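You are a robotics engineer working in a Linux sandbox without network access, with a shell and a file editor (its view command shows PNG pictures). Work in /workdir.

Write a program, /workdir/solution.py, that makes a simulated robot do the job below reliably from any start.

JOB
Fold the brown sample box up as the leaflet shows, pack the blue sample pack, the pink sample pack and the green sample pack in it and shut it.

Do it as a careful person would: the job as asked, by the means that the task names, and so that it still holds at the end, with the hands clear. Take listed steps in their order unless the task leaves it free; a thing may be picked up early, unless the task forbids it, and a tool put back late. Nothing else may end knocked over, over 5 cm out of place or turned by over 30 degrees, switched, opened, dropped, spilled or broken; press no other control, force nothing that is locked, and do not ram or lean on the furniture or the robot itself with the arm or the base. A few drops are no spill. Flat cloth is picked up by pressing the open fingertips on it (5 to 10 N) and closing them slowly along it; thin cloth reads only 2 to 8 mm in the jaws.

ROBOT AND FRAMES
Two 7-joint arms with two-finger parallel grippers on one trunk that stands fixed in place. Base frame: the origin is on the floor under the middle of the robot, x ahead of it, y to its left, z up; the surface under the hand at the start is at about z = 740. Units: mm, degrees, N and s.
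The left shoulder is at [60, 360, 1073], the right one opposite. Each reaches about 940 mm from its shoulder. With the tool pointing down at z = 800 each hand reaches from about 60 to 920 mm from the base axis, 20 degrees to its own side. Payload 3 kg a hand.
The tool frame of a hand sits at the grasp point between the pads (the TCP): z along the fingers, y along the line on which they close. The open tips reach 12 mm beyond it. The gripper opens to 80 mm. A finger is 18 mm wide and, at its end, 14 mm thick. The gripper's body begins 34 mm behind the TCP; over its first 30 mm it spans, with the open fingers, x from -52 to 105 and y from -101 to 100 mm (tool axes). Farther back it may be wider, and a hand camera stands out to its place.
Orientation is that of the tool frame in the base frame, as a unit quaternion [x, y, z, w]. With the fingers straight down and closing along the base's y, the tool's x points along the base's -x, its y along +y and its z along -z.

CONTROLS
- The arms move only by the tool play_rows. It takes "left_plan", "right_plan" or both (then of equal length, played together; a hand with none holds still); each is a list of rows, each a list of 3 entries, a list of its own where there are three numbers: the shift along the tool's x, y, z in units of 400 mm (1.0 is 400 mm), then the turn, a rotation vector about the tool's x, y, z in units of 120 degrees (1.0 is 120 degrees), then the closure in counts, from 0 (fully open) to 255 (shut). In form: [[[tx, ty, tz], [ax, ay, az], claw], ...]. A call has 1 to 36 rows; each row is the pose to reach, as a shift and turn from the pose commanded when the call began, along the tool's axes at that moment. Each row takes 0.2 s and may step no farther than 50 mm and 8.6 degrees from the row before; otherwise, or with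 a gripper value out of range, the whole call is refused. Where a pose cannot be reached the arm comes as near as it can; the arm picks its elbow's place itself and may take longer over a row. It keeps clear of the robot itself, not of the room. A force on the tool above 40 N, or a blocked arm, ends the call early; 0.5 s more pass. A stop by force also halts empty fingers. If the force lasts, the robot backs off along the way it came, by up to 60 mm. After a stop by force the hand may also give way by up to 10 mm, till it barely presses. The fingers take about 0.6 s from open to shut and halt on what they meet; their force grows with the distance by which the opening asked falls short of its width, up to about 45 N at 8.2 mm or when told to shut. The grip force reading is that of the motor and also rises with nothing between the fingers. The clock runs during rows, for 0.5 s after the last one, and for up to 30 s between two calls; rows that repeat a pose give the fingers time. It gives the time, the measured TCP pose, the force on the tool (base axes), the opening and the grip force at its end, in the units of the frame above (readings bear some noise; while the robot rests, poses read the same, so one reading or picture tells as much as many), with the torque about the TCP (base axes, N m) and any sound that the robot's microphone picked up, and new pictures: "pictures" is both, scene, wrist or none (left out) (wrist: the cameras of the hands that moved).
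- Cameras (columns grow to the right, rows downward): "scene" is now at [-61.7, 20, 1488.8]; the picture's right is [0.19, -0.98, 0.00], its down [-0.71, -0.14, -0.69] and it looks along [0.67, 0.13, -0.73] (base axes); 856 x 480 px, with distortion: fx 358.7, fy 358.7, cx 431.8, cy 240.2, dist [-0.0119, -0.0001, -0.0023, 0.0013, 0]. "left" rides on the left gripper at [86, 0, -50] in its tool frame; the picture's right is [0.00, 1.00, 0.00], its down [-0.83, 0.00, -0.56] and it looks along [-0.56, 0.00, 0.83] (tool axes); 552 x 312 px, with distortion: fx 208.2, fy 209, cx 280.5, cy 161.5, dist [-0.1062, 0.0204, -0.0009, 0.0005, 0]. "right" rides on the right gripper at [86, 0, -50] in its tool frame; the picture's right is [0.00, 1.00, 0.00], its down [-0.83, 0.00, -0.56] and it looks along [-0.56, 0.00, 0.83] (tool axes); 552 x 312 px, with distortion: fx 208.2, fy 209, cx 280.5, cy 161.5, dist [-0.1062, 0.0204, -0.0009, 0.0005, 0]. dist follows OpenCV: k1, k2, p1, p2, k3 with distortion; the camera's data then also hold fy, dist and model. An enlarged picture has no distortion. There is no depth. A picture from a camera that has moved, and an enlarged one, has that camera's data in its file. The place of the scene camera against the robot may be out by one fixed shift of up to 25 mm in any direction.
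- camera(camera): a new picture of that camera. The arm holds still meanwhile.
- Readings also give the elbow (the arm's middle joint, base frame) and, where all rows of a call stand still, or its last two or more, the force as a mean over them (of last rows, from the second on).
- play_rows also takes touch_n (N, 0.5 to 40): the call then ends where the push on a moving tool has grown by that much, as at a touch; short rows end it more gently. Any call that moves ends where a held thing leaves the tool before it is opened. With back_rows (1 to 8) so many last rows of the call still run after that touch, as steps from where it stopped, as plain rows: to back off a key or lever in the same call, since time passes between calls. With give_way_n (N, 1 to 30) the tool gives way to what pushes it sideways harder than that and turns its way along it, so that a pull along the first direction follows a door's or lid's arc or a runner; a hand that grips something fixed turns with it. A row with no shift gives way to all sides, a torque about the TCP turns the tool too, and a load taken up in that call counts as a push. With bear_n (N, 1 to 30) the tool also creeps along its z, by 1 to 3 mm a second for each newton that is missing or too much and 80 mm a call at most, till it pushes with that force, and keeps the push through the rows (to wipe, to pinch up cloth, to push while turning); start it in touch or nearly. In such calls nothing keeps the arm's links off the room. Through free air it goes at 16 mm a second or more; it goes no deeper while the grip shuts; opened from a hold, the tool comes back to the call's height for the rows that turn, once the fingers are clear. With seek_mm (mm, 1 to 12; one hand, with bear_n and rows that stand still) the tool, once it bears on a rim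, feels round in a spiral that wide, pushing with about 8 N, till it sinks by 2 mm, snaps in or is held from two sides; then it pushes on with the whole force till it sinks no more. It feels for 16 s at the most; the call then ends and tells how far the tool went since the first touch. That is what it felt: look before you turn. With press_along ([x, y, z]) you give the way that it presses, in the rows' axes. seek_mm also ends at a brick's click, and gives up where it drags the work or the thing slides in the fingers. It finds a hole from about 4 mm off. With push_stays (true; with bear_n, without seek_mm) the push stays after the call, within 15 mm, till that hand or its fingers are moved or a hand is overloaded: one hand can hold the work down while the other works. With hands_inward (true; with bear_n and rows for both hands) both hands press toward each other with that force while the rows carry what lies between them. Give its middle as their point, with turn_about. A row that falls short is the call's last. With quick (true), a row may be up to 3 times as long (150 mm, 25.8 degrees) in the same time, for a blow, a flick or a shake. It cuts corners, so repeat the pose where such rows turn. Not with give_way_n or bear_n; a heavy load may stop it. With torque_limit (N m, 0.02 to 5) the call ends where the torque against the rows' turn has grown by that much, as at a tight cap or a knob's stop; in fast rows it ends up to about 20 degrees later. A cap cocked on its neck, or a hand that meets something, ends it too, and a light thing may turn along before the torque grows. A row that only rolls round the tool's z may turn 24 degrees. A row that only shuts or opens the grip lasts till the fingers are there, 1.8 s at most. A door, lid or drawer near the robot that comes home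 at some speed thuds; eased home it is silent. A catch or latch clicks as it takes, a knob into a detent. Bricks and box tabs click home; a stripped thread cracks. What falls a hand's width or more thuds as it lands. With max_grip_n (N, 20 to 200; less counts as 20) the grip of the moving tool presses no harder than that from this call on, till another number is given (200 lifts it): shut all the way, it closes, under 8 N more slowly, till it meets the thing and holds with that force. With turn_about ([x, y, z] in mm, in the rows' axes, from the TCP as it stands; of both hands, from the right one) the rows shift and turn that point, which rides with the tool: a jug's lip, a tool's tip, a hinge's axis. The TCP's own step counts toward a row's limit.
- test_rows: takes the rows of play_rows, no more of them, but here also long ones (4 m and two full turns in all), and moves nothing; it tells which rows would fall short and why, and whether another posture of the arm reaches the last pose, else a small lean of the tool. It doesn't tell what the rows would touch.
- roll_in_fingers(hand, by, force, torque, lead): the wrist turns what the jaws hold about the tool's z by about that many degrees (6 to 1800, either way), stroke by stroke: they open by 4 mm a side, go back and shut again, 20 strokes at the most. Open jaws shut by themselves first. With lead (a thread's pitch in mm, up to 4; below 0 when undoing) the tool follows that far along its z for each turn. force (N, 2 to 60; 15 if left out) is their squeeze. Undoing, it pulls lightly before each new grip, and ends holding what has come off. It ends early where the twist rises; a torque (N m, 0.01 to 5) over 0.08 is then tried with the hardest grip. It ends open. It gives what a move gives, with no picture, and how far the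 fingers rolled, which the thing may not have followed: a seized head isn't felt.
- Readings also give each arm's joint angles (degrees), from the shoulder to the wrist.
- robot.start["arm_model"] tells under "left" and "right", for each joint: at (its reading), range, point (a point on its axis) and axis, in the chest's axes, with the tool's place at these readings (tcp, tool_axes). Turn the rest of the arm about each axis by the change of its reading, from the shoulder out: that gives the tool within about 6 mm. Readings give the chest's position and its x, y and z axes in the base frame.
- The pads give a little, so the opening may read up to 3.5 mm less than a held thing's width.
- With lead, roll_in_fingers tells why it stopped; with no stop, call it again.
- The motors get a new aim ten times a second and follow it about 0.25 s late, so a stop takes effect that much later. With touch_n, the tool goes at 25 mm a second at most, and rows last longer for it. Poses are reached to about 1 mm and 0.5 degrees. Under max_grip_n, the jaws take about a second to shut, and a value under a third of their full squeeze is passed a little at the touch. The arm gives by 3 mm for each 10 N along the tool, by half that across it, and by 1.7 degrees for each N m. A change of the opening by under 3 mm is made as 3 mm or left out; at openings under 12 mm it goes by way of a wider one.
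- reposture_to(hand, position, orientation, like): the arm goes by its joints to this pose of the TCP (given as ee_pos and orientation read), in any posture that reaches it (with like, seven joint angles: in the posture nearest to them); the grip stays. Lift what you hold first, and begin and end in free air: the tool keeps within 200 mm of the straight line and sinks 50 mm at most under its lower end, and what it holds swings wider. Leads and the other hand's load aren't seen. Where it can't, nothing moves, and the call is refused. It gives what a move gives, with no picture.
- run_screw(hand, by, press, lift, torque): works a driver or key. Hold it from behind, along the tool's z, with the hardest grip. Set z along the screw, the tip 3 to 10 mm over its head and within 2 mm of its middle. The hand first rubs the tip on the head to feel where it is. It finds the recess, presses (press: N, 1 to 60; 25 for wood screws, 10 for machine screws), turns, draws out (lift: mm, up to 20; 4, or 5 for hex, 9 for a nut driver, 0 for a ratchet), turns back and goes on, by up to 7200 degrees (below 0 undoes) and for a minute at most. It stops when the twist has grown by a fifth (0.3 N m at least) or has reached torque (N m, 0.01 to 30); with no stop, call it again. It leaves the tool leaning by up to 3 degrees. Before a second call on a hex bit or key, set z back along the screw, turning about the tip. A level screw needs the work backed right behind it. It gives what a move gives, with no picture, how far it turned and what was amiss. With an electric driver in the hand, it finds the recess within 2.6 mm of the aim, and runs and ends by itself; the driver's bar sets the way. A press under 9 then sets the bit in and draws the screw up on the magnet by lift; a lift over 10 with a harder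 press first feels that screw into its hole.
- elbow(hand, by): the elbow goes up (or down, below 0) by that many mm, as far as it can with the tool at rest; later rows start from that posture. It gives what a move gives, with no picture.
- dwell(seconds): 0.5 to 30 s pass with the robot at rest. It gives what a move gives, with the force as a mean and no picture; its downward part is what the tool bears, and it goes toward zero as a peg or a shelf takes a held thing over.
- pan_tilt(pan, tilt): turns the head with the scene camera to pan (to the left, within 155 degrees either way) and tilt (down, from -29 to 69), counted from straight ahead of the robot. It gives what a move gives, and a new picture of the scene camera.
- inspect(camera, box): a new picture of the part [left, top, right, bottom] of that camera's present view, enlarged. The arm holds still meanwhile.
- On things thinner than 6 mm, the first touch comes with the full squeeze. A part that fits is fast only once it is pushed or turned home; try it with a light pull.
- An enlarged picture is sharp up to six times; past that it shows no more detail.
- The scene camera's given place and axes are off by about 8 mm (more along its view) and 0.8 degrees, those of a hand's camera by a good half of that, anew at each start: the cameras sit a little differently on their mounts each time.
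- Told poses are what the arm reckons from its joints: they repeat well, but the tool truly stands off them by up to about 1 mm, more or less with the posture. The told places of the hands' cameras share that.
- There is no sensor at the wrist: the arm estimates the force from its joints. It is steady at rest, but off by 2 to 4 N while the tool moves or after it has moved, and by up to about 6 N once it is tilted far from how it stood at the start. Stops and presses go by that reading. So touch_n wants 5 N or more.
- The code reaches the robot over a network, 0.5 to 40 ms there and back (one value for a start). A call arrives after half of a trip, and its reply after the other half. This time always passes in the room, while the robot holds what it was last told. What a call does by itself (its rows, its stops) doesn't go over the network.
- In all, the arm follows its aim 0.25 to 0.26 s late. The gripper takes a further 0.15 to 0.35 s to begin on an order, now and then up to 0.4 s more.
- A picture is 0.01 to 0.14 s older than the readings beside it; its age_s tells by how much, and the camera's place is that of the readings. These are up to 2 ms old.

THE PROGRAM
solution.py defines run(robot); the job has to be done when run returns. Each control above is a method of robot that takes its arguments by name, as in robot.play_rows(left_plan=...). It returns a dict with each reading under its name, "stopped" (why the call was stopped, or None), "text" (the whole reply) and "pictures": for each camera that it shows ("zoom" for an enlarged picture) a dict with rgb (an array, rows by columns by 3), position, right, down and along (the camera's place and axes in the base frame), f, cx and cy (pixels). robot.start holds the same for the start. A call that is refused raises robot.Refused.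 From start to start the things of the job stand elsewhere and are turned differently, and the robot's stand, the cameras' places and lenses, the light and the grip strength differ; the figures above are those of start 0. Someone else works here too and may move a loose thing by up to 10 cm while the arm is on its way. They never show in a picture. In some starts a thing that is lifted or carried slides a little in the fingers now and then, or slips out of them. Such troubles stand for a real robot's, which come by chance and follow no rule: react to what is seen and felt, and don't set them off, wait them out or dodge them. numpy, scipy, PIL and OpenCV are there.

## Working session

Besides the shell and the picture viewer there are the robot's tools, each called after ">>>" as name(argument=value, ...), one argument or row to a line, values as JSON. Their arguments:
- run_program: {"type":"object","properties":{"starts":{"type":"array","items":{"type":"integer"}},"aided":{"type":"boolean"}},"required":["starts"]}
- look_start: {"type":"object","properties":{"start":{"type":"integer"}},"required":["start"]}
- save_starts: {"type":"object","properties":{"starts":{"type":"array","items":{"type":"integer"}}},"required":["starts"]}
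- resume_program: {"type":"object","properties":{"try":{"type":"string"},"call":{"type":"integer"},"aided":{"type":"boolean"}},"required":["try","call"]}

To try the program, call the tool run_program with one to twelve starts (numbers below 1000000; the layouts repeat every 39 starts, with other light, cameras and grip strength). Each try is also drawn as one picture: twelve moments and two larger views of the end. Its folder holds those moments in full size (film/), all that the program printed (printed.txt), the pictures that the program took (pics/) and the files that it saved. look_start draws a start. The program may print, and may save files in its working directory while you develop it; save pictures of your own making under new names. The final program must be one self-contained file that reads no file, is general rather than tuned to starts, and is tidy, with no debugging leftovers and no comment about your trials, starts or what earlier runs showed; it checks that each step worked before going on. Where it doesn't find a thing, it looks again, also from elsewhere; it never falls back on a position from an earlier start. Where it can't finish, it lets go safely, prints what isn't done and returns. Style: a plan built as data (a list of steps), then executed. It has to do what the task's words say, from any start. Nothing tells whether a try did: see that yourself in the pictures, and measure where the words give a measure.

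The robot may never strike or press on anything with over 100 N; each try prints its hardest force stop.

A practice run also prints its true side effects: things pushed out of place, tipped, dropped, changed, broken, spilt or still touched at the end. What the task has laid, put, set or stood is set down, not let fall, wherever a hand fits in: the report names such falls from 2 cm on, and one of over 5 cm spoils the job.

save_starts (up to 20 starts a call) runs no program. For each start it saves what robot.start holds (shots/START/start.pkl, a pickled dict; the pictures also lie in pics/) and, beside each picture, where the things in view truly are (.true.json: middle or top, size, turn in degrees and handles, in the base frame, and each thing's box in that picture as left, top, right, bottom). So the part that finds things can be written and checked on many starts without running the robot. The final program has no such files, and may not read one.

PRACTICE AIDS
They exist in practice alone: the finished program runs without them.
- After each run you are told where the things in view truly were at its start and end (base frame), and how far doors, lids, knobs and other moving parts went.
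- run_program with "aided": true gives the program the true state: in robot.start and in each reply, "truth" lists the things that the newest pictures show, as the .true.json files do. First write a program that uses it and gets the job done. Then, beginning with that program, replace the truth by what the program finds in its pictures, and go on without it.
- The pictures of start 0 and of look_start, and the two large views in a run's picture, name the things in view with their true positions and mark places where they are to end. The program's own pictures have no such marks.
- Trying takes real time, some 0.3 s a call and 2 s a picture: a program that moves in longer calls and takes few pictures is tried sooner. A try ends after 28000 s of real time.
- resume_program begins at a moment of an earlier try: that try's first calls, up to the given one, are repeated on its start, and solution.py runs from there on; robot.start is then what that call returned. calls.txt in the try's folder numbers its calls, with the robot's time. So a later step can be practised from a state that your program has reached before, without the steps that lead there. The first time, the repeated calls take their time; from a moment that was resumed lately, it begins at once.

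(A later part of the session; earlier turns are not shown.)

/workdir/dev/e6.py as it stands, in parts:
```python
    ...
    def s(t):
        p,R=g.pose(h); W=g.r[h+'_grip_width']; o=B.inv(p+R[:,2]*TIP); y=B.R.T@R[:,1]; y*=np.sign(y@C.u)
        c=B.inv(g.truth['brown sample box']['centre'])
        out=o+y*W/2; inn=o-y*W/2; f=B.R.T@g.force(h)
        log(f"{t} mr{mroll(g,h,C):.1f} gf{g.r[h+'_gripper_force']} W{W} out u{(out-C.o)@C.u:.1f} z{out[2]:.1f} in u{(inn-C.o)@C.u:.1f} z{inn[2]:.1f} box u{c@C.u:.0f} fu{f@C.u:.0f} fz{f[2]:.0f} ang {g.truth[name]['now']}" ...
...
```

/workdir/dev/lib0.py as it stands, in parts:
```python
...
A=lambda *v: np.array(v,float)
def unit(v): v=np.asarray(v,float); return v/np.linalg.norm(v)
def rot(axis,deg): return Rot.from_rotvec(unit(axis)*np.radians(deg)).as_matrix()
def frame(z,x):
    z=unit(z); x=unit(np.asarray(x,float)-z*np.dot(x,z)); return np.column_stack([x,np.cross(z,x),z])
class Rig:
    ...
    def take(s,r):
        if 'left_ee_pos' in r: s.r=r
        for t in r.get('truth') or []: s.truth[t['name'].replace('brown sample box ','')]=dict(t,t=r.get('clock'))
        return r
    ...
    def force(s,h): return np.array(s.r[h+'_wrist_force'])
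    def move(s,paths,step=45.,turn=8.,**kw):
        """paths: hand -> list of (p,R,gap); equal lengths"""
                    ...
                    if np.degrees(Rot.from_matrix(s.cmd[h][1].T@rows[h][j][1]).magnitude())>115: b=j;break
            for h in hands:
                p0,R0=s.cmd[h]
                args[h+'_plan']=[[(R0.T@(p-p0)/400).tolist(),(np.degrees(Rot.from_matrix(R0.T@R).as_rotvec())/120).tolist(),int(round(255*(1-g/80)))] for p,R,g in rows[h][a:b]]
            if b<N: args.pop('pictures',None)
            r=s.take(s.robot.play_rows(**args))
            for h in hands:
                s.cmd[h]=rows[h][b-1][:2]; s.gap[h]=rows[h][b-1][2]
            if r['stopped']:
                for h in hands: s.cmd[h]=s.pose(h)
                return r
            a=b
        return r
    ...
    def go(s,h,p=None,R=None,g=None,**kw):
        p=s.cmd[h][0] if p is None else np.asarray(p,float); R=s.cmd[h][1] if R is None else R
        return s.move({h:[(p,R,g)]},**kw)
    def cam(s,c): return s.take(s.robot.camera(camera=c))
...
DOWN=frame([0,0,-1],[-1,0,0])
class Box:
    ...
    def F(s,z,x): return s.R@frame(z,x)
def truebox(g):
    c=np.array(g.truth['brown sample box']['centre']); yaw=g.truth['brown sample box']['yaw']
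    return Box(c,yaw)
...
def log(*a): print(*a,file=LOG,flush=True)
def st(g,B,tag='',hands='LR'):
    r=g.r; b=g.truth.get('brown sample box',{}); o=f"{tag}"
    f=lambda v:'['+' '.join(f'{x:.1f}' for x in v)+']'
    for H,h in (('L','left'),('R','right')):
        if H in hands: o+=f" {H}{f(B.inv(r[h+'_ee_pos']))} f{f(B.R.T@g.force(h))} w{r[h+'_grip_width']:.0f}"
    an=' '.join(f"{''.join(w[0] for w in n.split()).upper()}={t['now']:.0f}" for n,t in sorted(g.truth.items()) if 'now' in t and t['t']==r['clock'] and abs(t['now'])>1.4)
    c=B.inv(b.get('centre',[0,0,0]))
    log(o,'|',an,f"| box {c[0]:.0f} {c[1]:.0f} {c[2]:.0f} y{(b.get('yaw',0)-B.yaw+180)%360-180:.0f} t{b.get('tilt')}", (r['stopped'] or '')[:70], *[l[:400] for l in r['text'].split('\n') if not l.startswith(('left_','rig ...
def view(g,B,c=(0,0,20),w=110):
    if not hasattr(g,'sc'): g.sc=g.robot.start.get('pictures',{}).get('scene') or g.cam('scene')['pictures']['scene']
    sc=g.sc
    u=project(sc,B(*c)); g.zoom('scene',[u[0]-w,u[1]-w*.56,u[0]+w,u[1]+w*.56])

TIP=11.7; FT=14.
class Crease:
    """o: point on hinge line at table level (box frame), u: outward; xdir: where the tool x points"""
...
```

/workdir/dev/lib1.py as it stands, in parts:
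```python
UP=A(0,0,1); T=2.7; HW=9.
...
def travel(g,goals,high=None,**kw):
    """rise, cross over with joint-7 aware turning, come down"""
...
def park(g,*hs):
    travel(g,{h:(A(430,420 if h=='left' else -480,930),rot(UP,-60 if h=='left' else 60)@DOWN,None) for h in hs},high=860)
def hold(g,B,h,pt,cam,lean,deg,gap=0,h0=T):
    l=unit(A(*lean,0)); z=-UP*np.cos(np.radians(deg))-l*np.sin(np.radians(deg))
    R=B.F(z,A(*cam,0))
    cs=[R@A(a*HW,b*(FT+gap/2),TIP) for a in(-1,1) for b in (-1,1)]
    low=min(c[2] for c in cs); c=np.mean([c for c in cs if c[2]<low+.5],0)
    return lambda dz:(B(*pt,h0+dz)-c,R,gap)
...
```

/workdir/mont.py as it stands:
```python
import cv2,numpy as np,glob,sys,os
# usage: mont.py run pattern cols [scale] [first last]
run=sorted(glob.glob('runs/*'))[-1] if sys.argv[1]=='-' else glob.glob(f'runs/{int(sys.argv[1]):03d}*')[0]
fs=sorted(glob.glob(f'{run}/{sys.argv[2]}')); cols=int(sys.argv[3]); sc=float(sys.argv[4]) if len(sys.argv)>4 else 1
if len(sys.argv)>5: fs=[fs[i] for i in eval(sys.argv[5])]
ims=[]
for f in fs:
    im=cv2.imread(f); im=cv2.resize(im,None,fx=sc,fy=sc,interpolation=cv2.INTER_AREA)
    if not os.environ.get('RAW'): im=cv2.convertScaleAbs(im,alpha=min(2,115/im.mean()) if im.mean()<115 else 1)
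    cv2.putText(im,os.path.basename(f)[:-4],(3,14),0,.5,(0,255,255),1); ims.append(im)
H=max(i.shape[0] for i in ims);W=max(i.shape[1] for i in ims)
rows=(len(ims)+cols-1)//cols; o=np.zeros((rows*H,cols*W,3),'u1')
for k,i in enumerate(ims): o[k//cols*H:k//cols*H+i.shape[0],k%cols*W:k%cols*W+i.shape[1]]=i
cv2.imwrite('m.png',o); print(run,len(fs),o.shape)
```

```bash
cd /workdir; cat >> dev/lib1.py <<'EOF'
class Flap:
    """hinge through o (box xy), pointing along u when flat, length L; the hand leans along side by rho"""
    def __init__(s,B,o,u,L,side=(0,0),rho=0): s.B=B; s.o=A(*o,T/2); s.u=unit(A(*u,0)); s.L=L; s.side=A(*side,0); s.rho=rho
    def pose(s,pu,pz,lean):
        l=np.radians(lean); r=np.radians(s.rho)
        down=-UP*np.cos(l)-s.u*np.sin(l); x=s.u*np.cos(l)-UP*np.sin(l)
        R=frame(down*np.cos(r)-s.side*np.sin(r),x); k=np.sign(R[:,1]@s.side)*(s.rho>0)
        return s.B(s.o+s.u*pu+UP*pz-R@A(-HW,k*FT,TIP)),s.B.R@R,0
    def at(s,a,pre=10,lean=15,deep=8,lag=4):
        t=np.radians(a); c,n=np.cos(t),np.sin(t)
        lam=np.interp(a,[12,45],[0,lean]); l=np.radians(lam)
        d=np.interp(a,[40,65],[0,deep]); p=np.interp(a,[0,30,65],[pre,pre*.9,lag])
        if a<90-lean:
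            P=A(s.L*c+T/2*n,s.L*n-T/2*c)+d*A(-np.sin(l),-np.cos(l))
        else:
            r=s.L-deep; P=A(r*c+T/2*n,r*n-T/2*c)
        k=np.interp(a,[45,90],[0,1]); q=np.radians(k*(a-90))
        P=P+p*A(-np.cos(q),-np.sin(q))
        return s.pose(P[0],P[1],lam)
def lift(g,hl,hh,o,u,L,hp,side,rho=15,pre=10,top=65,press=8,cuts=(),hdeg=22,hcam=None,hlean=None):
    B=truebox(g); u=A(*u); side=A(*side)
    H=hold(g,B,hh,hp,-u if hcam is None else hcam,-side if hlean is None else hlean,hdeg); F=Flap(B,o,u,L,side,rho)
    travel(g,{hh:H(8),hl:F.pose(L+7,7,0)},high=840); st(g,B,'hover')
    g.move({hh:[H(-press)],hl:[F.pose(L+7,-1.5,0)]},step=5); st(g,B,'down')
    g.move({hl:[F.pose(L-pre,-1.5,0)]},step=4); st(g,B,'in')
    rows=[]
    for a in range(5,top+1,5):
        rows.append(F.at(a,pre))
        if a in cuts or a+5>top: g.move({hl:rows}); rows=[]; st(g,B,f'a{a}')
    p,R,_=F.at(top,pre); out=B.R@F.u*30
    g.move({hl:[(p+out-UP*8,R,0),(p+out+UP*50,R,0)],hh:[H(-press),H(70)]}); st(g,B,'off')
def fork(g,h,o,u,L,xdir,a0=58,tops=(112,),ins=22):
    B=truebox(g); C=Crease(B,o,u,xdir); H=h[0].upper()
    def at(a,r,gap,off=0,roll=None):
        t=np.radians(a); return (*C.pose(a-90 if roll is None else roll,(r*np.cos(t)+off*np.sin(t),T/2+r*np.sin(t)-off*np.cos(t)),(0,TIP)),gap)
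    travel(g,{h:at(a0,L+15,50,8)},high=860); st(g,B,'fork',H)
    g.move({h:[at(a0,L-ins,50,8)]},step=15); st(g,B,'over',H)
    g.move({h:[at(a0,L-ins,0)]*3}); st(g,B,'shut',H)
    last=a0
    for a in tops:
        g.move({h:[at(b,L-ins,0) for b in np.linspace(last,a,8)[1:]]}); st(g,B,f'f{a}',H)
        last=a-22
        g.move({h:[at(last,L-ins,0),at(last,L-ins,20),at(last,L-ins,20)]}); st(g,B,'  rel',H)
        if a!=tops[-1]: g.move({h:[at(last,L-ins,0)]*3})
    g.move({h:[at(last,L+40,20)]}); st(g,B,'off',H)
EOF
cat > dev/e8.py <<'EOF'
def run(robot):
    g=Rig(robot); B=truebox(g); st(g,B)
    park(g,'left','right')
    lift(g,'right','left',(-91.5,30),(-1,0),48.1,(0,-30),(0,1),cuts=(5,10,20,30,40,50,60))
    lift(g,'left','right',(91.5,-30),(1,0),48.1,(0,30),(0,-1),cuts=(10,30,50))
    park(g,'left','right'); g.cam('scene')
    fork(g,'right',(-91.5,0),(-1,0),48.1,(0,1),tops=(100,112))
    g.cam('scene')
    fork(g,'right',(91.5,0),(1,0),48.1,(0,1))
    park(g,'right'); view(g,B,(0,80,0),130); st(g,B)
EOF
./mk e8
```

```text
(no output)
```

>>> run_program(
  starts=[17],
  aided=true,
)

```text
start 17: the program ran to its end; ended at 66 s after 41 calls; force stops 0; side effects: none; picture: runs/018_start17/film.png
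truly, at the start (base frame, mm): brown sample box middle [671.0, -124.0, 741.0], turned 168.0 degrees; blue sample pack middle [536.0, 157.0, 749.0], turned -141.0 degrees; brown sample box inside top [670.0, -126.0, 743.0], turned 168.0 degrees; pink sample pack middle [648.0, 268.0, 749.0], turned -115.0 degrees; green sample pack middle [759.0, 234.0, 749.0], turned 143.0 degrees; brown sample box lid middle [626.0, -326.0, 741.0], turned to 0.0 degrees (shut 90.0, open 0.0); brown sample box back wall middle [648.0, -227.0, 741.0], turned to -0.0 degrees (shut 90.0, open 0.0); brown sample box right lid wing middle [523.0, -306.0, 741.0], turned to 0.0 degrees (shut 90.0, open 0.0); brown sample box right back ear middle [535.0, -202.0, 741.0], turned to 0.0 degrees (shut 90.0, open 0.0); brown sample box left lid wing middle [729.0, -351.0, 741.0], turned to 0.0 degrees (shut 90.0, open 0.0); brown sample box lid flap middle [606.0, -419.0, 741.0], turned to 0.0 degrees (shut 90.0, open 0.0); brown sample box left back ear middle [761.0, -252.0, 741.0], turned to 0.0 degrees (shut 90.0, open 0.0); brown sample box right side middle [558.0, -99.0, 741.0], turned to 0.0 degrees (shut 90.0, open 0.0); brown sample box left side middle [784.0, -149.0, 741.0], turned to 0.0 degrees (shut 90.0, open 0.0); brown sample box front wall middle [693.0, -21.0, 741.0], turned to -0.0 degrees (shut 90.0, open 0.0); brown sample box right front ear middle [581.0, 6.0, 741.0], turned to -0.0 degrees (shut 90.0, open 0.0)
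truly, at the end (base frame, mm): brown sample box middle [672.0, -125.0, 741.0], turned 165.0 degrees; blue sample pack middle [536.0, 157.0, 749.0], turned -141.0 degrees; brown sample box inside top [671.0, -127.0, 743.0], turned 165.0 degrees; pink sample pack middle [648.0, 268.0, 749.0], turned -115.0 degrees; green sample pack middle [759.0, 234.0, 749.0], turned 143.0 degrees; brown sample box lid flap middle [593.0, -417.0, 741.0], turned to 0.0 degrees (shut 90.0, open 0.0); brown sample box right lid wing middle [515.0, -300.0, 742.0], turned to 0.0 degrees (shut 90.0, open 0.0); brown sample box lid middle [618.0, -324.0, 742.0], turned to -0.0 degrees (shut 90.0, open 0.0)
truly, parts that move: brown sample box lid turns from 90 (shut) to 0 (open) degrees: 0 at the start, -0.1 to 0 on the way, -0 at the end; brown sample box back wall turns from 90 (shut) to 0 (open) degrees: -0 at the start, -0 to 0.1 on the way, 0 at the end; brown sample box right lid wing turns from 90 (shut) to 0 (open) degrees: 0 at the start, 0 to 0 on the way, 0 at the end; brown sample box right back ear turns from 90 (shut) to 0 (open) degrees: 0 at the start, 0 to 0.2 on the way, 0.2 at the end; brown sample box left lid wing turns from 90 (shut) to 0 (open) degrees: 0 at the start, 0 to 0.1 on the way, 0.1 at the end; brown sample box lid flap turns from 90 (shut) to 0 (open) degrees: 0 at the start, 0 to 0 on the way, 0 at the end; brown sample box left back ear turns from 90 (shut) to 0 (open) degrees: 0 at the start, 0 to 0 on the way, 0 at the end; brown sample box right side turns from 90 (shut) to 0 (open) degrees: 0 at the start, 0 to 6.7 on the way, 0.1 at the end
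```

```bash
cd /workdir; ./L
```

```text
 L[187.7 -468.7 319.9] f[0.0 0.0 0.0] w80 R[32.6 160.5 237.8] f[0.0 0.0 0.0] w80 |  | box 0 0 1 y0 t0 
hover L[0.7 -20.9 26.7] f[-0.8 -0.8 -1.9] w0 R[-155.8 20.0 23.1] f[-0.8 0.4 0.6] w0 |  | box 0 0 1 y0 t0 
down L[0.1 -20.5 18.0] f[2.4 -0.8 10.4] w0 R[-155.5 19.9 15.2] f[-1.5 -0.2 1.0] w0 |  | box 0 0 1 y0 t0 
in L[1.4 -20.6 17.6] f[7.9 -2.1 11.9] w0 R[-143.0 23.1 15.5] f[-11.7 1.6 1.6] w0 |  | box 4 1 1 y-2 t0 
a5 L[1.5 -20.5 17.4] f[10.4 -3.1 13.4] w0 R[-142.5 23.2 19.5] f[-10.6 2.3 -0.6] w0 | LS=5 | box 4 1 1 y-2 t0 
a10 L[1.4 -20.6 17.5] f[9.7 -2.6 12.9] w0 R[-141.6 23.2 23.3] f[-9.1 3.8 -1.1] w0 | LS=9 | box 4 1 1 y-2 t0 
a20 L[1.4 -20.5 17.5] f[10.1 -2.6 13.0] w0 R[-140.4 23.1 30.7] f[-11.3 3.5 -0.9] w0 | LS=20 | box 4 1 1 y-2 t0 
a30 L[1.4 -20.5 17.5] f[10.3 -3.0 13.5] w0 R[-138.1 22.8 37.7] f[-8.7 3.2 0.2] w0 | LS=29 | box 4 1 1 y-2 t0 
a40 L[-0.1 -20.5 17.5] f[5.4 -1.6 11.6] w0 R[-134.6 20.7 44.3] f[-0.0 0.5 -0.3] w0 | LS=12 | box 2 0 1 y-2 t0 
a50 L[-0.2 -20.5 17.6] f[4.7 -1.6 11.0] w0 R[-129.2 19.4 45.9] f[-0.9 0.6 -0.8] w0 | LS=12 | box 2 0 1 y-2 t0 
a60 L[-0.2 -20.5 17.5] f[4.1 -1.3 11.0] w0 R[-122.3 20.0 48.7] f[-1.5 1.5 -1.0] w0 | LS=12 | box 2 0 1 y-2 t0 
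a65 L[-0.2 -20.5 17.6] f[4.4 -1.2 11.0] w0 R[-119.7 19.6 49.2] f[-1.6 0.4 0.3] w0 | LS=12 | box 2 0 1 y-2 t0 
off L[1.4 -20.5 88.3] f[0.5 -0.7 -1.6] w0 R[-149.2 19.9 99.2] f[-0.5 1.3 0.7] w0 | LS=12 | box 3 1 2 y-2 t0 
hover L[156.3 -19.5 23.6] f[0.7 -1.2 -1.3] w0 R[-0.2 22.5 26.7] f[-0.3 -0.3 0.6] w0 | LS=12 | box 0 0 2 y0 t0 
down L[157.0 -19.2 15.4] f[-0.5 -1.2 0.0] w0 R[-0.2 21.8 17.5] f[3.6 2.4 15.3] w0 | LS=12 | box 0 0 1 y0 t0 
in L[142.6 -18.1 15.0] f[8.0 -0.6 1.4] w0 R[-3.2 22.2 18.0] f[-3.8 -0.2 12.1] w0 | LS=12 | box -5 -0 1 y-1 t0 
a10 L[141.8 -18.9 20.8] f[4.8 -1.0 -4.5] w0 R[-3.1 22.1 17.9] f[-3.8 -0.1 12.7] w0 | LS=12 RS=7 | box -5 -0 1 y-1 t0 
a30 L[137.0 -18.9 38.1] f[0.2 -0.8 -2.0] w0 R[-3.4 21.9 17.9] f[-4.2 -0.6 13.1] w0 | LS=12 | box -6 -0 1 y-1 t0 
a50 L[130.1 -18.8 46.6] f[1.3 1.1 -1.9] w0 R[-3.4 21.9 17.9] f[-4.4 -1.0 12.8] w0 | LS=12 | box -6 -0 1 y-1 t0 
a65 L[120.7 -19.2 49.7] f[-0.2 0.6 -0.8] w0 R[-3.3 22.0 17.9] f[-4.0 -0.8 13.0] w0 | LS=12 | box -6 -0 1 y-1 t0 
off L[150.7 -18.8 99.3] f[0.0 0.7 -1.2] w0 R[0.0 21.9 88.3] f[0.1 0.3 1.1] w0 | LS=12 | box -4 0 1 y-1 t0 
fork R[-97.9 56.3 189.6] f[-0.4 2.6 0.6] w50 | LS=12 | box 0 0 1 y0 t0  right hand out of reach, approached as far as the arm can: row 11 (row 11: the arm is stretched; short by 24.0 mm and 2.0 degrees)
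over R[-81.1 56.2 156.5] f[-2.3 1.7 -0.4] w50 | LS=12 | box 0 0 1 y0 t0 
shut R[-73.9 56.0 160.9] f[-2.0 2.1 0.7] w0 | LS=12 | box 0 0 1 y0 t0 
f100 R[-47.2 55.4 163.6] f[-1.5 -0.1 0.5] w0 | LS=12 | box 0 0 1 y0 t0 
  rel R[-61.1 55.7 164.2] f[-0.8 -0.1 -0.3] w20 | LS=12 | box 0 0 1 y0 t0 
f112 R[-40.2 55.2 160.7] f[0.3 0.2 0.5] w0 | LS=12 | box 0 0 1 y0 t0 
  rel R[-52.9 55.4 164.7] f[-0.1 -0.8 0.7] w20 | LS=12 | box 0 0 1 y0 t0 
off R[-48.4 54.8 226.8] f[-1.0 0.2 -0.3] w20 | LS=12 | box 0 0 1 y0 t0 
fork R[177.2 47.1 168.6] f[0.6 -0.7 0.5] w50 | LS=12 | box 0 0 1 y0 t0 
over R[155.0 48.4 138.5] f[0.4 -0.2 1.7] w50 | LS=12 | box 0 0 1 y0 t0 
shut R[148.3 48.1 143.4] f[0.4 -1.5 0.6] w0 | LS=12 | box 0 0 1 y0 t0 
f112 R[114.5 49.7 148.9] f[-0.4 0.8 0.6] w0 | LS=12 | box 0 0 1 y0 t0 
  rel R[129.1 49.4 150.3] f[-0.8 0.1 -0.2] w20 | LS=12 | box 0 0 1 y0 t0 
off R[133.8 48.4 211.5] f[-0.5 0.4 -0.4] w20 | LS=12 | box 0 0 1 y0 t0 
 L[348.8 -481.8 190.2] f[-0.7 0.1 -1.5] w0 R[227.5 440.4 301.0] f[0.6 0.0 -0.3] w20 |  | box -1 1 1 y-3 t0 
```

```bash
cd /workdir; python3 - <<'EOF'
s=open('dev/lib0.py').read()
s=s.replace("""            if r['stopped']:
                for h in hands: s.cmd[h]=s.pose(h)
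                return r
""","""            if r['stopped'] or 'out of reach' in r['text']:
                for h in hands:
                    if r['stopped'] or h+' hand out of reach' in r['text']: s.cmd[h]=s.pose(h)
                return r
""")
open('dev/lib0.py','w').write(s)
s=open('dev/lib1.py').read()
s=s[:s.index('class Flap')]
s+='''
def bear(g,want,base,k=2.6,tol=1.5,n=4):
    """want: hand -> (direction, force)"""
    for i in range(n):
        err={h:f+(g.force(h)-base[h])@d for h,(d,f) in want.items()}
        mv={h:[(g.cmd[h][0]+want[h][0]*np.clip(e/k,-6,6),g.cmd[h][1],None)] for h,e in err.items() if abs(e)>tol}
        if not mv: return
        g.move(mv,step=2)
class Flap:
    """hinge through o (box xy), pointing along u when flat, length L; the hand leans along side by rho"""
    def __init__(s,B,o,u,L,side=(0,0),rho=0): s.B=B; s.o=A(*o,T/2); s.u=unit(A(*u,0)); s.L=L; s.side=A(*side,0); s.rho=rho
    def pose(s,pu,pz,lean=0):
        l=np.radians(lean); r=np.radians(s.rho)
        down=-UP*np.cos(l)-s.u*np.sin(l); x=s.u*np.cos(l)-UP*np.sin(l)
        R=frame(down*np.cos(r)-s.side*np.sin(r),x); k=np.sign(R[:,1]@s.side)*(s.rho>0)
        return s.B(s.o+s.u*pu+UP*pz-R@A(-HW,k*FT,TIP)),s.B.R@R,0
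    def pt(s,a,r):
        t=np.radians(a); return A(r*np.cos(t)+T/2*np.sin(t),r*np.sin(t)-T/2*np.cos(t))
    def push(s,a,deep=13,pre=6,lean=0):
        if a<=90: return s.pose(*(s.pt(a,s.L)-A(pre,deep)),lean)
        t=np.radians(a); return s.pose(*(s.pt(a,s.L-deep)+pre*A(-np.sin(t),np.cos(t))),lean)
def lift(g,hl,hh,o,u,L,hp,side,rho=15,N=13,first=42,top=112,press=22,hdeg=22,hcam=None,hlean=None,cuts=()):
    B=truebox(g); u=A(*u); side=A(*side); U=B.R@A(*u,0)
    H=hold(g,B,hh,hp,-u if hcam is None else hcam,-side if hlean is None else hlean,hdeg); F=Flap(B,o,u,L,side,rho)
    travel(g,{hh:H(6),hl:F.pose(L+5,4)},high=840); st(g,B,'hover')
    base={h:g.force(h) for h in (hl,hh)}
    g.move({hh:[H(-7)],hl:[F.pose(L+5,-2.3)]},step=4)
    bear(g,{hh:(-UP,press),hl:(-UP,2)},base); st(g,B,'down')
    g.go(hl,g.cmd[hl][0]-U*10,step=2)
    bear(g,{hl:(-U,N)},base,k=1.8); st(g,B,'in')
    p,R=g.cmd[hl]; d=(g.pose(hl)[0]-p)@U; rows=[]
    for a in range(3,first+1,3):
        q=F.pt(a,L-d)-F.pt(0,L-d); rows.append((p+U*q[0]+UP*q[1],R,0))
        if a in cuts: g.move({hl:rows}); rows=[]; st(g,B,f'a{a}')
    if rows: g.move({hl:rows})
    st(g,B,f'first d{d:.1f}')
    a0=first-22
    g.move({hl:[F.pose(*(F.pt(first-10,L)+A(8,4))),F.pose(L+8,F.pt(a0,L)[1]),F.pose(L+5,F.pt(a0,L)[1]-13)]},step=10); st(g,B,'again',hl[0].upper())
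    rows=[]
    for a in [*range(a0,top,5),top]:
        rows.append(F.push(a))
        if a in cuts: g.move({hl:rows}); rows=[]; st(g,B,f'b{a}')
    if rows: g.move({hl:rows})
    st(g,B,'top')
    back=[F.push(a,pre=0) for a in np.linspace(top,top-32,4)]
    g.move({hl:back+[(back[-1][0]+UP*50,R,0)],hh:[(*g.cmd[hh],0)]*4+[H(70)]}); st(g,B,'off')
def fork(g,h,o,u,L,xdir,a0=58,tops=(112,),ins=22):
    B=truebox(g); C=Crease(B,o,u,xdir); H=h[0].upper()
    def at(a,r,gap,off=0,roll=None):
        t=np.radians(a); return (*C.pose(a-90 if roll is None else roll,(r*np.cos(t)+off*np.sin(t),T/2+r*np.sin(t)-off*np.cos(t)),(0,TIP)),gap)
    travel(g,{h:at(a0,L+15,50,8)},high=860); st(g,B,'fork',H)
    g.move({h:[at(a0,L-ins,50,8)]},step=15); st(g,B,'over',H)
    g.move({h:[at(a0,L-ins,0)]*3}); st(g,B,'shut',H)
    last=a0
    for a in tops:
        g.move({h:[at(b,L-ins,0) for b in np.linspace(last,a,8)[1:]]}); st(g,B,f'f{a}',H)
        last=a-22
        g.move({h:[at(last,L-ins,0),at(last,L-ins,20),at(last,L-ins,20)]}); st(g,B,'  rel',H)
        if a!=tops[-1]: g.move({h:[at(last,L-ins,0)]*3})
    g.move({h:[at(last,L+40,20)]}); st(g,B,'off',H)
'''
open('dev/lib1.py','w').write(s)
EOF
cat > dev/e8.py <<'EOF'
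def run(robot):
    g=Rig(robot); B=truebox(g); st(g,B)
    park(g,'left','right')
    lift(g,'left','right',(91.5,-30),(1,0),48.1,(0,30),(0,-1),top=65,cuts=(12,24,30,45))
    lift(g,'right','left',(-91.5,30),(-1,0),48.1,(0,-30),(0,1),cuts=(60,90,100))
    park(g,'left','right'); g.cam('scene')
    fork(g,'right',(91.5,0),(1,0),48.1,(0,1),tops=(100,112))
    park(g,'right'); view(g,B,(0,80,0),130); st(g,B)
EOF
./mk e8
```

```text
(no output)
```

>>> run_program(
  starts=[30],
  aided=true,
)

```text
start 30: the program ran to its end; ended at 80 s after 49 calls; force stops 1, the hardest at 40 N; side effects: none; picture: runs/019_start30/film.png
truly, at the start (base frame, mm): brown sample box middle [572.0, -144.0, 741.0], turned 167.0 degrees; blue sample pack middle [436.0, 266.0, 749.0], turned 95.0 degrees; brown sample box inside top [572.0, -146.0, 743.0], turned 167.0 degrees; pink sample pack middle [534.0, 167.0, 749.0], turned -6.0 degrees; green sample pack middle [673.0, 184.0, 749.0], turned -93.0 degrees; brown sample box right side middle [459.0, -119.0, 741.0], turned to 0.0 degrees (shut 90.0, open 0.0); brown sample box back wall middle [549.0, -248.0, 741.0], turned to -0.0 degrees (shut 90.0, open 0.0); brown sample box right back ear middle [436.0, -221.0, 741.0], turned to 0.0 degrees (shut 90.0, open 0.0); brown sample box front wall middle [596.0, -41.0, 741.0], turned to -0.0 degrees (shut 90.0, open 0.0); brown sample box right front ear middle [483.0, -14.0, 741.0], turned to -0.0 degrees (shut 90.0, open 0.0); brown sample box left side middle [685.0, -170.0, 741.0], turned to 0.0 degrees (shut 90.0, open 0.0); brown sample box wall top middle [602.0, -15.0, 741.0], turned to -0.0 degrees (shut 90.0, open 0.0); brown sample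 box left back ear middle [662.0, -273.0, 741.0], turned to 0.0 degrees (shut 90.0, open 0.0); brown sample box lid middle [527.0, -346.0, 741.0], turned to 0.0 degrees (shut 90.0, open 0.0); brown sample box right lid wing middle [423.0, -325.0, 741.0], turned to 0.0 degrees (shut 90.0, open 0.0); brown sample box inner wall middle [608.0, 12.0, 741.0], turned to 0.0 degrees (shut 90.0, open 0.0)
truly, at the end (base frame, mm): brown sample box middle [534.0, -142.0, 742.0], turned 155.0 degrees; blue sample pack middle [436.0, 266.0, 749.0], turned 95.0 degrees; brown sample box inside top [533.0, -144.0, 743.0], turned 155.0 degrees; pink sample pack middle [534.0, 167.0, 749.0], turned -6.0 degrees; green sample pack middle [673.0, 184.0, 749.0], turned -93.0 degrees; brown sample box lid flap middle [407.0, -416.0, 741.0], turned to -0.0 degrees (shut 90.0, open 0.0); brown sample box lid middle [447.0, -329.0, 741.0], turned to 0.0 degrees (shut 90.0, open 0.0); brown sample box left lid wing middle [541.0, -377.0, 742.0], turned to 0.0 degrees (shut 90.0, open 0.0); brown sample box right lid wing middle [350.0, -288.0, 742.0], turned to 1.4 degrees (shut 90.0, open 0.0); brown sample box back wall middle [489.0, -238.0, 742.0], turned to -0.0 degrees (shut 90.0, open 0.0); brown sample box left back ear middle [594.0, -286.0, 742.0], turned to 0.3 degrees (shut 90.0, open 0.0); brown sample box right back ear middle [385.0, -189.0, 745.0], turned to 0.1 degrees (shut 90.0, open 0.0); brown sample box left side middle [639.0, -191.0, 742.0], turned to 0.5 degrees (shut 90.0, open 0.0); brown sample box right side middle [429.0, -94.0, 745.0], turned to 8.0 degrees (shut 90.0, open 0.0)
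truly, parts that move: brown sample box right side turns from 90 (shut) to 0 (open) degrees: 0 at the start, 0 to 40.2 on the way, 8 at the end; brown sample box back wall turns from 90 (shut) to 0 (open) degrees: -0 at the start, -0 to 1.4 on the way, -0 at the end; brown sample box right back ear turns from 90 (shut) to 0 (open) degrees: 0 at the start, 0 to 0.1 on the way, 0.1 at the end; brown sample box front wall turns from 90 (shut) to 0 (open) degrees: -0 at the start, -0 to 1.2 on the way, 0.3 at the end; brown sample box right front ear turns from 90 (shut) to 0 (open) degrees: -0 at the start, -0 to 0.2 on the way, 0.2 at the end; brown sample box left side turns from 90 (shut) to 0 (open) degrees: 0 at the start, 0 to 10.5 on the way, 0.5 at the end; brown sample box wall top turns from 90 (shut) to 0 (open) degrees: -0 at the start, -0 to -0 on the way, -0 at the end; brown sample box left back ear turns from 90 (shut) to 0 (open) degrees: 0 at the start, 0 to 0.3 on the way, 0.3 at the end
```

```bash
cd /workdir; ./L
```

```text
 L[170.1 -370.5 328.3] f[0.0 0.0 0.0] w80 R[42.0 34.3 322.7] f[0.0 0.0 0.0] w80 |  | box 0 0 1 y0 t0 
hover L[153.8 -19.6 20.0] f[0.2 -0.1 -2.5] w0 R[-0.2 21.9 23.9] f[-1.2 1.4 0.0] w0 |  | box 0 0 1 y0 t0 
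down L[153.9 -19.7 15.0] f[0.3 0.5 -1.1] w0 R[-0.4 21.5 17.0] f[6.3 3.8 21.7] w0 |  | box 0 0 1 y0 t0 
in L[141.0 -19.2 14.7] f[11.8 -1.4 4.4] w0 R[-4.8 21.7 17.6] f[-5.3 1.6 17.4] w0 |  | box -7 0 1 y-1 t0 
a12 L[139.8 -20.1 20.0] f[7.6 -1.5 -3.5] w0 R[-4.8 21.7 17.5] f[-5.2 1.4 17.6] w0 | RS=6 | box -7 0 1 y-1 t0 
a24 L[138.1 -19.9 28.0] f[9.0 -2.1 -2.5] w0 R[-4.8 21.7 17.5] f[-5.4 1.4 17.7] w0 | RS=16 | box -7 0 1 y-1 t0 
a30 L[136.4 -20.1 32.2] f[9.9 -1.9 -1.1] w0 R[-4.9 21.7 17.5] f[-5.8 1.2 17.5] w0 | RS=21 | box -7 0 1 y-1 t0 
first d4.7 L[130.7 -20.0 41.9] f[10.5 -2.8 2.0] w0 R[-5.0 21.6 17.5] f[-5.9 1.5 17.3] w0 | RS=35 | box -7 0 1 y-1 t0 
again L[154.0 -20.0 18.9] f[-0.6 0.9 0.0] w0 | RS=12 | box -7 0 1 y-1 t0 
b30 L[138.8 -19.5 25.4] f[3.9 -1.7 -1.9] w0 R[-4.9 21.7 17.5] f[-5.7 1.1 17.4] w0 | RS=13 | box -7 0 1 y-1 t0 
b45 L[134.6 -19.4 35.1] f[12.8 -3.2 0.8] w0 R[-5.1 21.6 17.5] f[-6.4 0.7 16.6] w0 | RS=25 | box -7 0 1 y-1 t0 
top L[125.7 -19.3 45.4] f[14.6 -3.0 6.1] w0 R[-6.1 22.2 17.4] f[-8.1 1.4 16.3] w0 | RS=40 | box -8 1 1 y-2 t0  left hand out of reach, approached as far as the arm can: row 4 (row 4: the arm would meet the other arm; short by 5.0 mm and 0.0 degrees)
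off L[125.6 -19.3 45.5] f[14.4 -3.0 6.1] w0 R[-6.1 22.2 17.4] f[-8.0 1.4 16.4] w0 | RS=40 | box -8 1 1 y-2 t0  left hand out of reach, approached as far as the arm can: row 1 (row 1: the arm would meet the other arm; short by 4.0 mm and 1.0 degrees)
hover L[133.6 -16.0 45.3] f[12.2 -1.9 5.4] w0 R[3.0 21.7 18.6] f[-8.2 2.6 7.0] w0 | RS=40 | box -1 1 1 y0 t0  left hand out of reach, approached as far as the arm can: row 1 (row 1: the arm would meet the other arm; short by 27.0 mm and 0.0 degrees)
down L[120.9 -16.8 18.2] f[1.9 1.1 -0.3] w0 R[5.1 21.1 18.4] f[-4.4 1.4 9.7] w0 |  | box 0 0 1 y0 t0 
in L[120.8 -17.2 18.1] f[0.8 0.5 -1.8] w0 R[9.4 21.2 18.3] f[-7.8 1.7 9.9] w0 |  | box 3 1 1 y-1 t0  right hand out of reach, approached as far as the arm can: row 2 (row 2: the arm would meet the other arm; short by 3.0 mm and 0.0 degrees)
first d0.0 L[120.4 -17.1 18.1] f[-0.5 -0.0 -1.3] w0 R[25.0 21.1 45.7] f[-0.6 1.0 -2.1] w0 |  | box 4 1 2 y-1 t0 
again R[-150.2 18.4 15.2] f[1.8 3.2 8.4] w0 |  | box 4 1 2 y-1 t0 
b60 L[121.1 -17.2 18.3] f[1.6 -0.6 -0.3] w0 R[-116.6 19.6 37.8] f[-5.1 1.8 -2.4] w0 | RS=7 | box 30 8 10 y-6 t5 
b90 L[122.3 -16.1 18.7] f[5.5 -0.5 2.9] w0 R[-95.2 21.4 46.1] f[-10.1 3.5 -1.0] w0 | LS=6 RS=8 | box 48 7 11 y-8 t6 
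b100 L[122.4 -16.2 18.8] f[5.6 -1.0 3.3] w0 R[-90.0 21.5 45.0] f[-11.1 4.0 -1.8] w0 | LS=8 RS=8 | box 53 6 10 y-8 t5 
top L[122.1 -16.3 18.8] f[5.1 -0.5 2.8] w0 R[-81.7 21.4 41.4] f[-10.5 3.6 -1.1] w0 | LS=10 RS=8 | box 61 5 8 y-9 t4 
off L[-0.3 -21.8 88.8] f[-0.0 -1.0 0.0] w0 R[-106.2 19.0 93.4] f[0.2 1.7 -1.8] w0 | RS=8 | box 60 4 1 y-8 t0 
fork R[142.1 0.7 56.5] f[-0.9 1.7 0.8] w50 | RS=8 | box 0 0 1 y0 t0 
over R[127.1 0.7 31.0] f[-0.4 2.8 4.7] w50 | RS=8 | box 0 0 1 y0 t0 stopped in row 3 (right hand): the force on the tool passed its limit  stops so far: 1, the hardest at 40 N
shut R[111.2 -0.5 33.1] f[0.1 0.1 0.8] w0 | RS=8 | box -15 1 2 y-2 t0  stops so far: 1, the hardest at 40 N
f100 R[84.9 -0.5 38.2] f[-0.4 1.0 -1.1] w0 | RS=8 | box -15 1 2 y-2 t0  stops so far: 1, the hardest at 40 N
  rel R[99.1 -0.8 37.9] f[-0.9 1.8 0.0] w20 | RS=8 | box -15 1 2 y-2 t0  stops so far: 1, the hardest at 40 N
f112 R[76.6 -0.4 36.7] f[-0.6 0.6 -0.6] w0 | RS=8 | box -15 1 2 y-2 t0  stops so far: 1, the hardest at 40 N
  rel R[91.3 -0.7 38.6] f[-0.2 1.8 -1.0] w20 | RS=8 | box -15 1 2 y-2 t0  stops so far: 1, the hardest at 40 N
off R[91.8 -0.5 100.8] f[-1.3 1.1 -0.8] w20 | RS=8 | box -15 1 2 y-2 t0  stops so far: 1, the hardest at 40 N
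 L[266.7 -517.4 189.0] f[0.3 -0.2 0.9] w0 R[64.2 358.8 190.0] f[-0.2 0.1 0.3] w20 |  | box 37 7 2 y-12 t0  stops so far: 1, the hardest at 40 N
```

```bash
cd /workdir; cat > dev/e9.py <<'EOF'
def js(g,t):
    for h in ('left','right'): log(t,h,g.r[h+'_ee_pos'],g.r[h+'_joint angles'],g.r[h+'_elbow'])
def run(robot):
    g=Rig(robot); B=truebox(g); js(g,'start')
    park(g,'left','right'); js(g,'park')
    for h in ('left','right'):
        r=g.take(robot.elbow(hand=h,by=-90)); log(r['text'][-300:])
    js(g,'elbow')
    travel(g,{'left':(A(480,120,900),DOWN,0),'right':(A(600,-150,900),rot(UP,180)@DOWN,0)}); js(g,'mid'); g.cam('scene')
    for y in range(100,-200,-15):
        r=g.go('left',A(480,y,900))
        if 'out of reach' in r['text'] or r['stopped']: log(r['text'][-300:]); break
    js(g,'near'); g.cam('scene')
    g.go('left',A(480,200,900))
    park(g,'left','right'); js(g,'park')
    travel(g,{'left':(A(480,120,900),DOWN,0),'right':(A(600,-150,900),rot(UP,180)@DOWN,0)}); js(g,'mid')
    park(g,'left','right'); js(g,'park')
EOF
./mk e9
```

```text
(no output)
```

>>> run_program(
  starts=[30],
  aided=true,
)

```text
start 30: the program ran to its end; ended at 41 s after 28 calls; force stops 0; side effects: none; picture: runs/020_start30/film.png
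truly, at the start (base frame, mm): brown sample box middle [572.0, -144.0, 741.0], turned 167.0 degrees; blue sample pack middle [436.0, 266.0, 749.0], turned 95.0 degrees; brown sample box inside top [572.0, -146.0, 743.0], turned 167.0 degrees; pink sample pack middle [534.0, 167.0, 749.0], turned -6.0 degrees; green sample pack middle [673.0, 184.0, 749.0], turned -93.0 degrees; brown sample box right side middle [459.0, -119.0, 741.0], turned to 0.0 degrees (shut 90.0, open 0.0); brown sample box back wall middle [549.0, -248.0, 741.0], turned to -0.0 degrees (shut 90.0, open 0.0); brown sample box right back ear middle [436.0, -221.0, 741.0], turned to 0.0 degrees (shut 90.0, open 0.0); brown sample box front wall middle [596.0, -41.0, 741.0], turned to -0.0 degrees (shut 90.0, open 0.0); brown sample box right front ear middle [483.0, -14.0, 741.0], turned to -0.0 degrees (shut 90.0, open 0.0); brown sample box left side middle [685.0, -170.0, 741.0], turned to 0.0 degrees (shut 90.0, open 0.0); brown sample box wall top middle [602.0, -15.0, 741.0], turned to -0.0 degrees (shut 90.0, open 0.0); brown sample box left back ear middle [662.0, -273.0, 741.0], turned to 0.0 degrees (shut 90.0, open 0.0); brown sample box lid middle [527.0, -346.0, 741.0], turned to 0.0 degrees (shut 90.0, open 0.0); brown sample box right lid wing middle [423.0, -325.0, 741.0], turned to 0.0 degrees (shut 90.0, open 0.0); brown sample box inner wall middle [608.0, 12.0, 741.0], turned to 0.0 degrees (shut 90.0, open 0.0)
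truly, at the end (base frame, mm): brown sample box middle [572.0, -144.0, 741.0], turned 167.0 degrees; blue sample pack middle [436.0, 266.0, 749.0], turned 95.0 degrees; brown sample box inside top [572.0, -146.0, 743.0], turned 167.0 degrees; pink sample pack middle [534.0, 167.0, 749.0], turned -6.0 degrees; green sample pack middle [673.0, 184.0, 749.0], turned -93.0 degrees; brown sample box lid flap middle [505.0, -439.0, 741.0], turned to 0.0 degrees (shut 90.0, open 0.0); brown sample box right lid wing middle [423.0, -325.0, 741.0], turned to 0.0 degrees (shut 90.0, open 0.0); brown sample box lid middle [527.0, -346.0, 741.0], turned to 0.0 degrees (shut 90.0, open 0.0); brown sample box left lid wing middle [629.0, -372.0, 741.0], turned to 0.0 degrees (shut 90.0, open 0.0); brown sample box right back ear middle [436.0, -221.0, 741.0], turned to 0.0 degrees (shut 90.0, open 0.0); brown sample box back wall middle [549.0, -248.0, 741.0], turned to -0.0 degrees (shut 90.0, open 0.0); brown sample box left back ear middle [662.0, -273.0, 741.0], turned to 0.0 degrees (shut 90.0, open 0.0); brown sample box right side middle [459.0, -119.0, 741.0], turned to 0.0 degrees (shut 90.0, open 0.0); brown sample box left side middle [685.0, -170.0, 741.0], turned to 0.0 degrees (shut 90.0, open 0.0)
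truly, parts that move: brown sample box right side turns from 90 (shut) to 0 (open) degrees: 0 at the start, 0 to 0 on the way, 0 at the end; brown sample box back wall turns from 90 (shut) to 0 (open) degrees: -0 at the start, -0 to -0 on the way, -0 at the end; brown sample box right back ear turns from 90 (shut) to 0 (open) degrees: 0 at the start, 0 to 0 on the way, 0 at the end; brown sample box front wall turns from 90 (shut) to 0 (open) degrees: -0 at the start, -0 to -0 on the way, -0 at the end; brown sample box right front ear turns from 90 (shut) to 0 (open) degrees: -0 at the start, -0 to -0 on the way, -0 at the end; brown sample box left side turns from 90 (shut) to 0 (open) degrees: 0 at the start, 0 to 0 on the way, 0 at the end; brown sample box wall top turns from 90 (shut) to 0 (open) degrees: -0 at the start, -0 to -0 on the way, -0 at the end; brown sample box left back ear turns from 90 (shut) to 0 (open) degrees: 0 at the start, 0 to 0 on the way, 0 at the end
```

```bash
cd /workdir; ./L; python3 mont.py - 'pics/*scene.png' 2 1 '[1,2]'
```

```text
start left [489.6, 255.3, 1068.3] [6.2, -18.0, 7.1, 138.4, 2.6, 59.6, 11.6] [38.9, 351.8, 1399.1]
start right [523.4, -168.0, 1062.7] [16.1, -7.3, 6.2, 128.3, 0.9, 59.0, 21.8] [97.0, -340.0, 1397.0]
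park left [429.5, 420.1, 930.3] [7.9, -16.3, -18.5, 159.5, -8.8, 36.3, -63.0] [50.0, 388.1, 1397.8]
park right [429.4, -480.0, 930.1] [8.8, -14.7, -28.6, 156.8, -11.5, 36.9, -69.6] [56.0, -400.8, 1396.9]
8, 0.17, 0.08]
right_grip_width: 80.0
right_gripper_force: 0.1
right_joint angles: [8.8, -14.6, -28.6, 156.8, -11.5, 36.9, -69.5]
right_elbow: [56.0, -400.0, 1397.1]
chest position: [-0.0, 0.2, 1072.8]
chest axes: [[1.0, 0.0, 0.0], [0.0, 1.0, -0.0001], [0.0, 0.0001, 1.0]]
head pan, tilt: [4.6, 49.2]
, 0.06, 0.03]
right_grip_width: 80.0
right_gripper_force: 0.0
right_joint angles: [54.4, -46.0, -76.8, 152.5, -56.2, 57.4, -37.8]
right_elbow: [1.1, -581.0, 1306.0]
chest position: [-0.0, -0.1, 1072.8]
chest axes: [[1.0, 0.0, 0.0], [0.0, 1.0, 0.0001], [0.0, -0.0001, 1.0]]
head pan, tilt: [4.6, 49.2]
elbow left [429.8, 420.0, 929.8] [59.9, -46.8, -74.6, 155.1, -56.6, 57.4, -28.9] [20.9, 586.0, 1305.1]
elbow right [429.9, -480.1, 929.6] [54.4, -46.0, -76.8, 152.5, -56.2, 57.4, -37.8] [1.1, -581.0, 1306.0]
mid left [479.6, 120.3, 899.6] [140.2, -16.0, -112.2, 139.5, -25.4, 37.2, 47.8] [199.1, 376.0, 1368.1]
mid right [600.0, -150.0, 900.2] [133.2, -58.6, -102.0, 115.6, -65.0, 67.6, -119.8] [309.0, -508.1, 1223.1]
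angles: [133.1, -58.6, -102.0, 115.8, -65.0, 67.5, -119.7]
right_elbow: [309.0, -508.9, 1222.9]
left joints allow a turn about the tool's z of: [290.0, -30.0]
chest position: [0.2, -0.2, 1072.8]
chest axes: [[1.0, 0.0, -0.0002], [0.0, 1.0, 0.0002], [0.0002, -0.0002, 1.0]]
head pan, tilt: [4.6, 49.2]
near left [479.9, -88.6, 899.6] [163.8, -62.8, -102.7, 107.8, -66.8, 71.1, 84.4] [360.1, 363.0, 1200.9]
near right [599.9, -150.2, 899.8] [133.1, -58.6, -102.0, 115.8, -65.0, 67.5, -119.7] [309.0, -508.9, 1222.9]
park left [427.8, 420.1, 928.3] [67.6, -75.1, -79.3, 153.1, -73.4, 81.4, -18.7] [20.0, 669.8, 1168.9]
park right [429.9, -479.7, 929.6] [54.4, -45.6, -76.7, 152.5, -55.9, 57.1, -38.2] [2.2, -579.1, 1307.9]
mid left [479.0, 119.9, 899.8] [125.2, -58.2, -93.5, 134.8, -68.2, 65.7, 74.3] [283.2, 534.0, 1235.0]
mid right [600.1, -149.8, 899.5] [133.1, -58.5, -102.2, 115.7, -64.5, 67.2, -120.0] [309.0, -507.7, 1222.9]
park left [428.3, 419.7, 928.5] [67.8, -75.2, -79.3, 153.0, -73.6, 81.6, -18.8] [21.0, 670.1, 1167.9]
park right [429.4, -480.1, 929.9] [53.9, -45.3, -76.5, 152.8, -55.7, 56.5, -38.6] [0.1, -578.0, 1308.9]
runs/020_start30 2 (480, 1712, 3)
```

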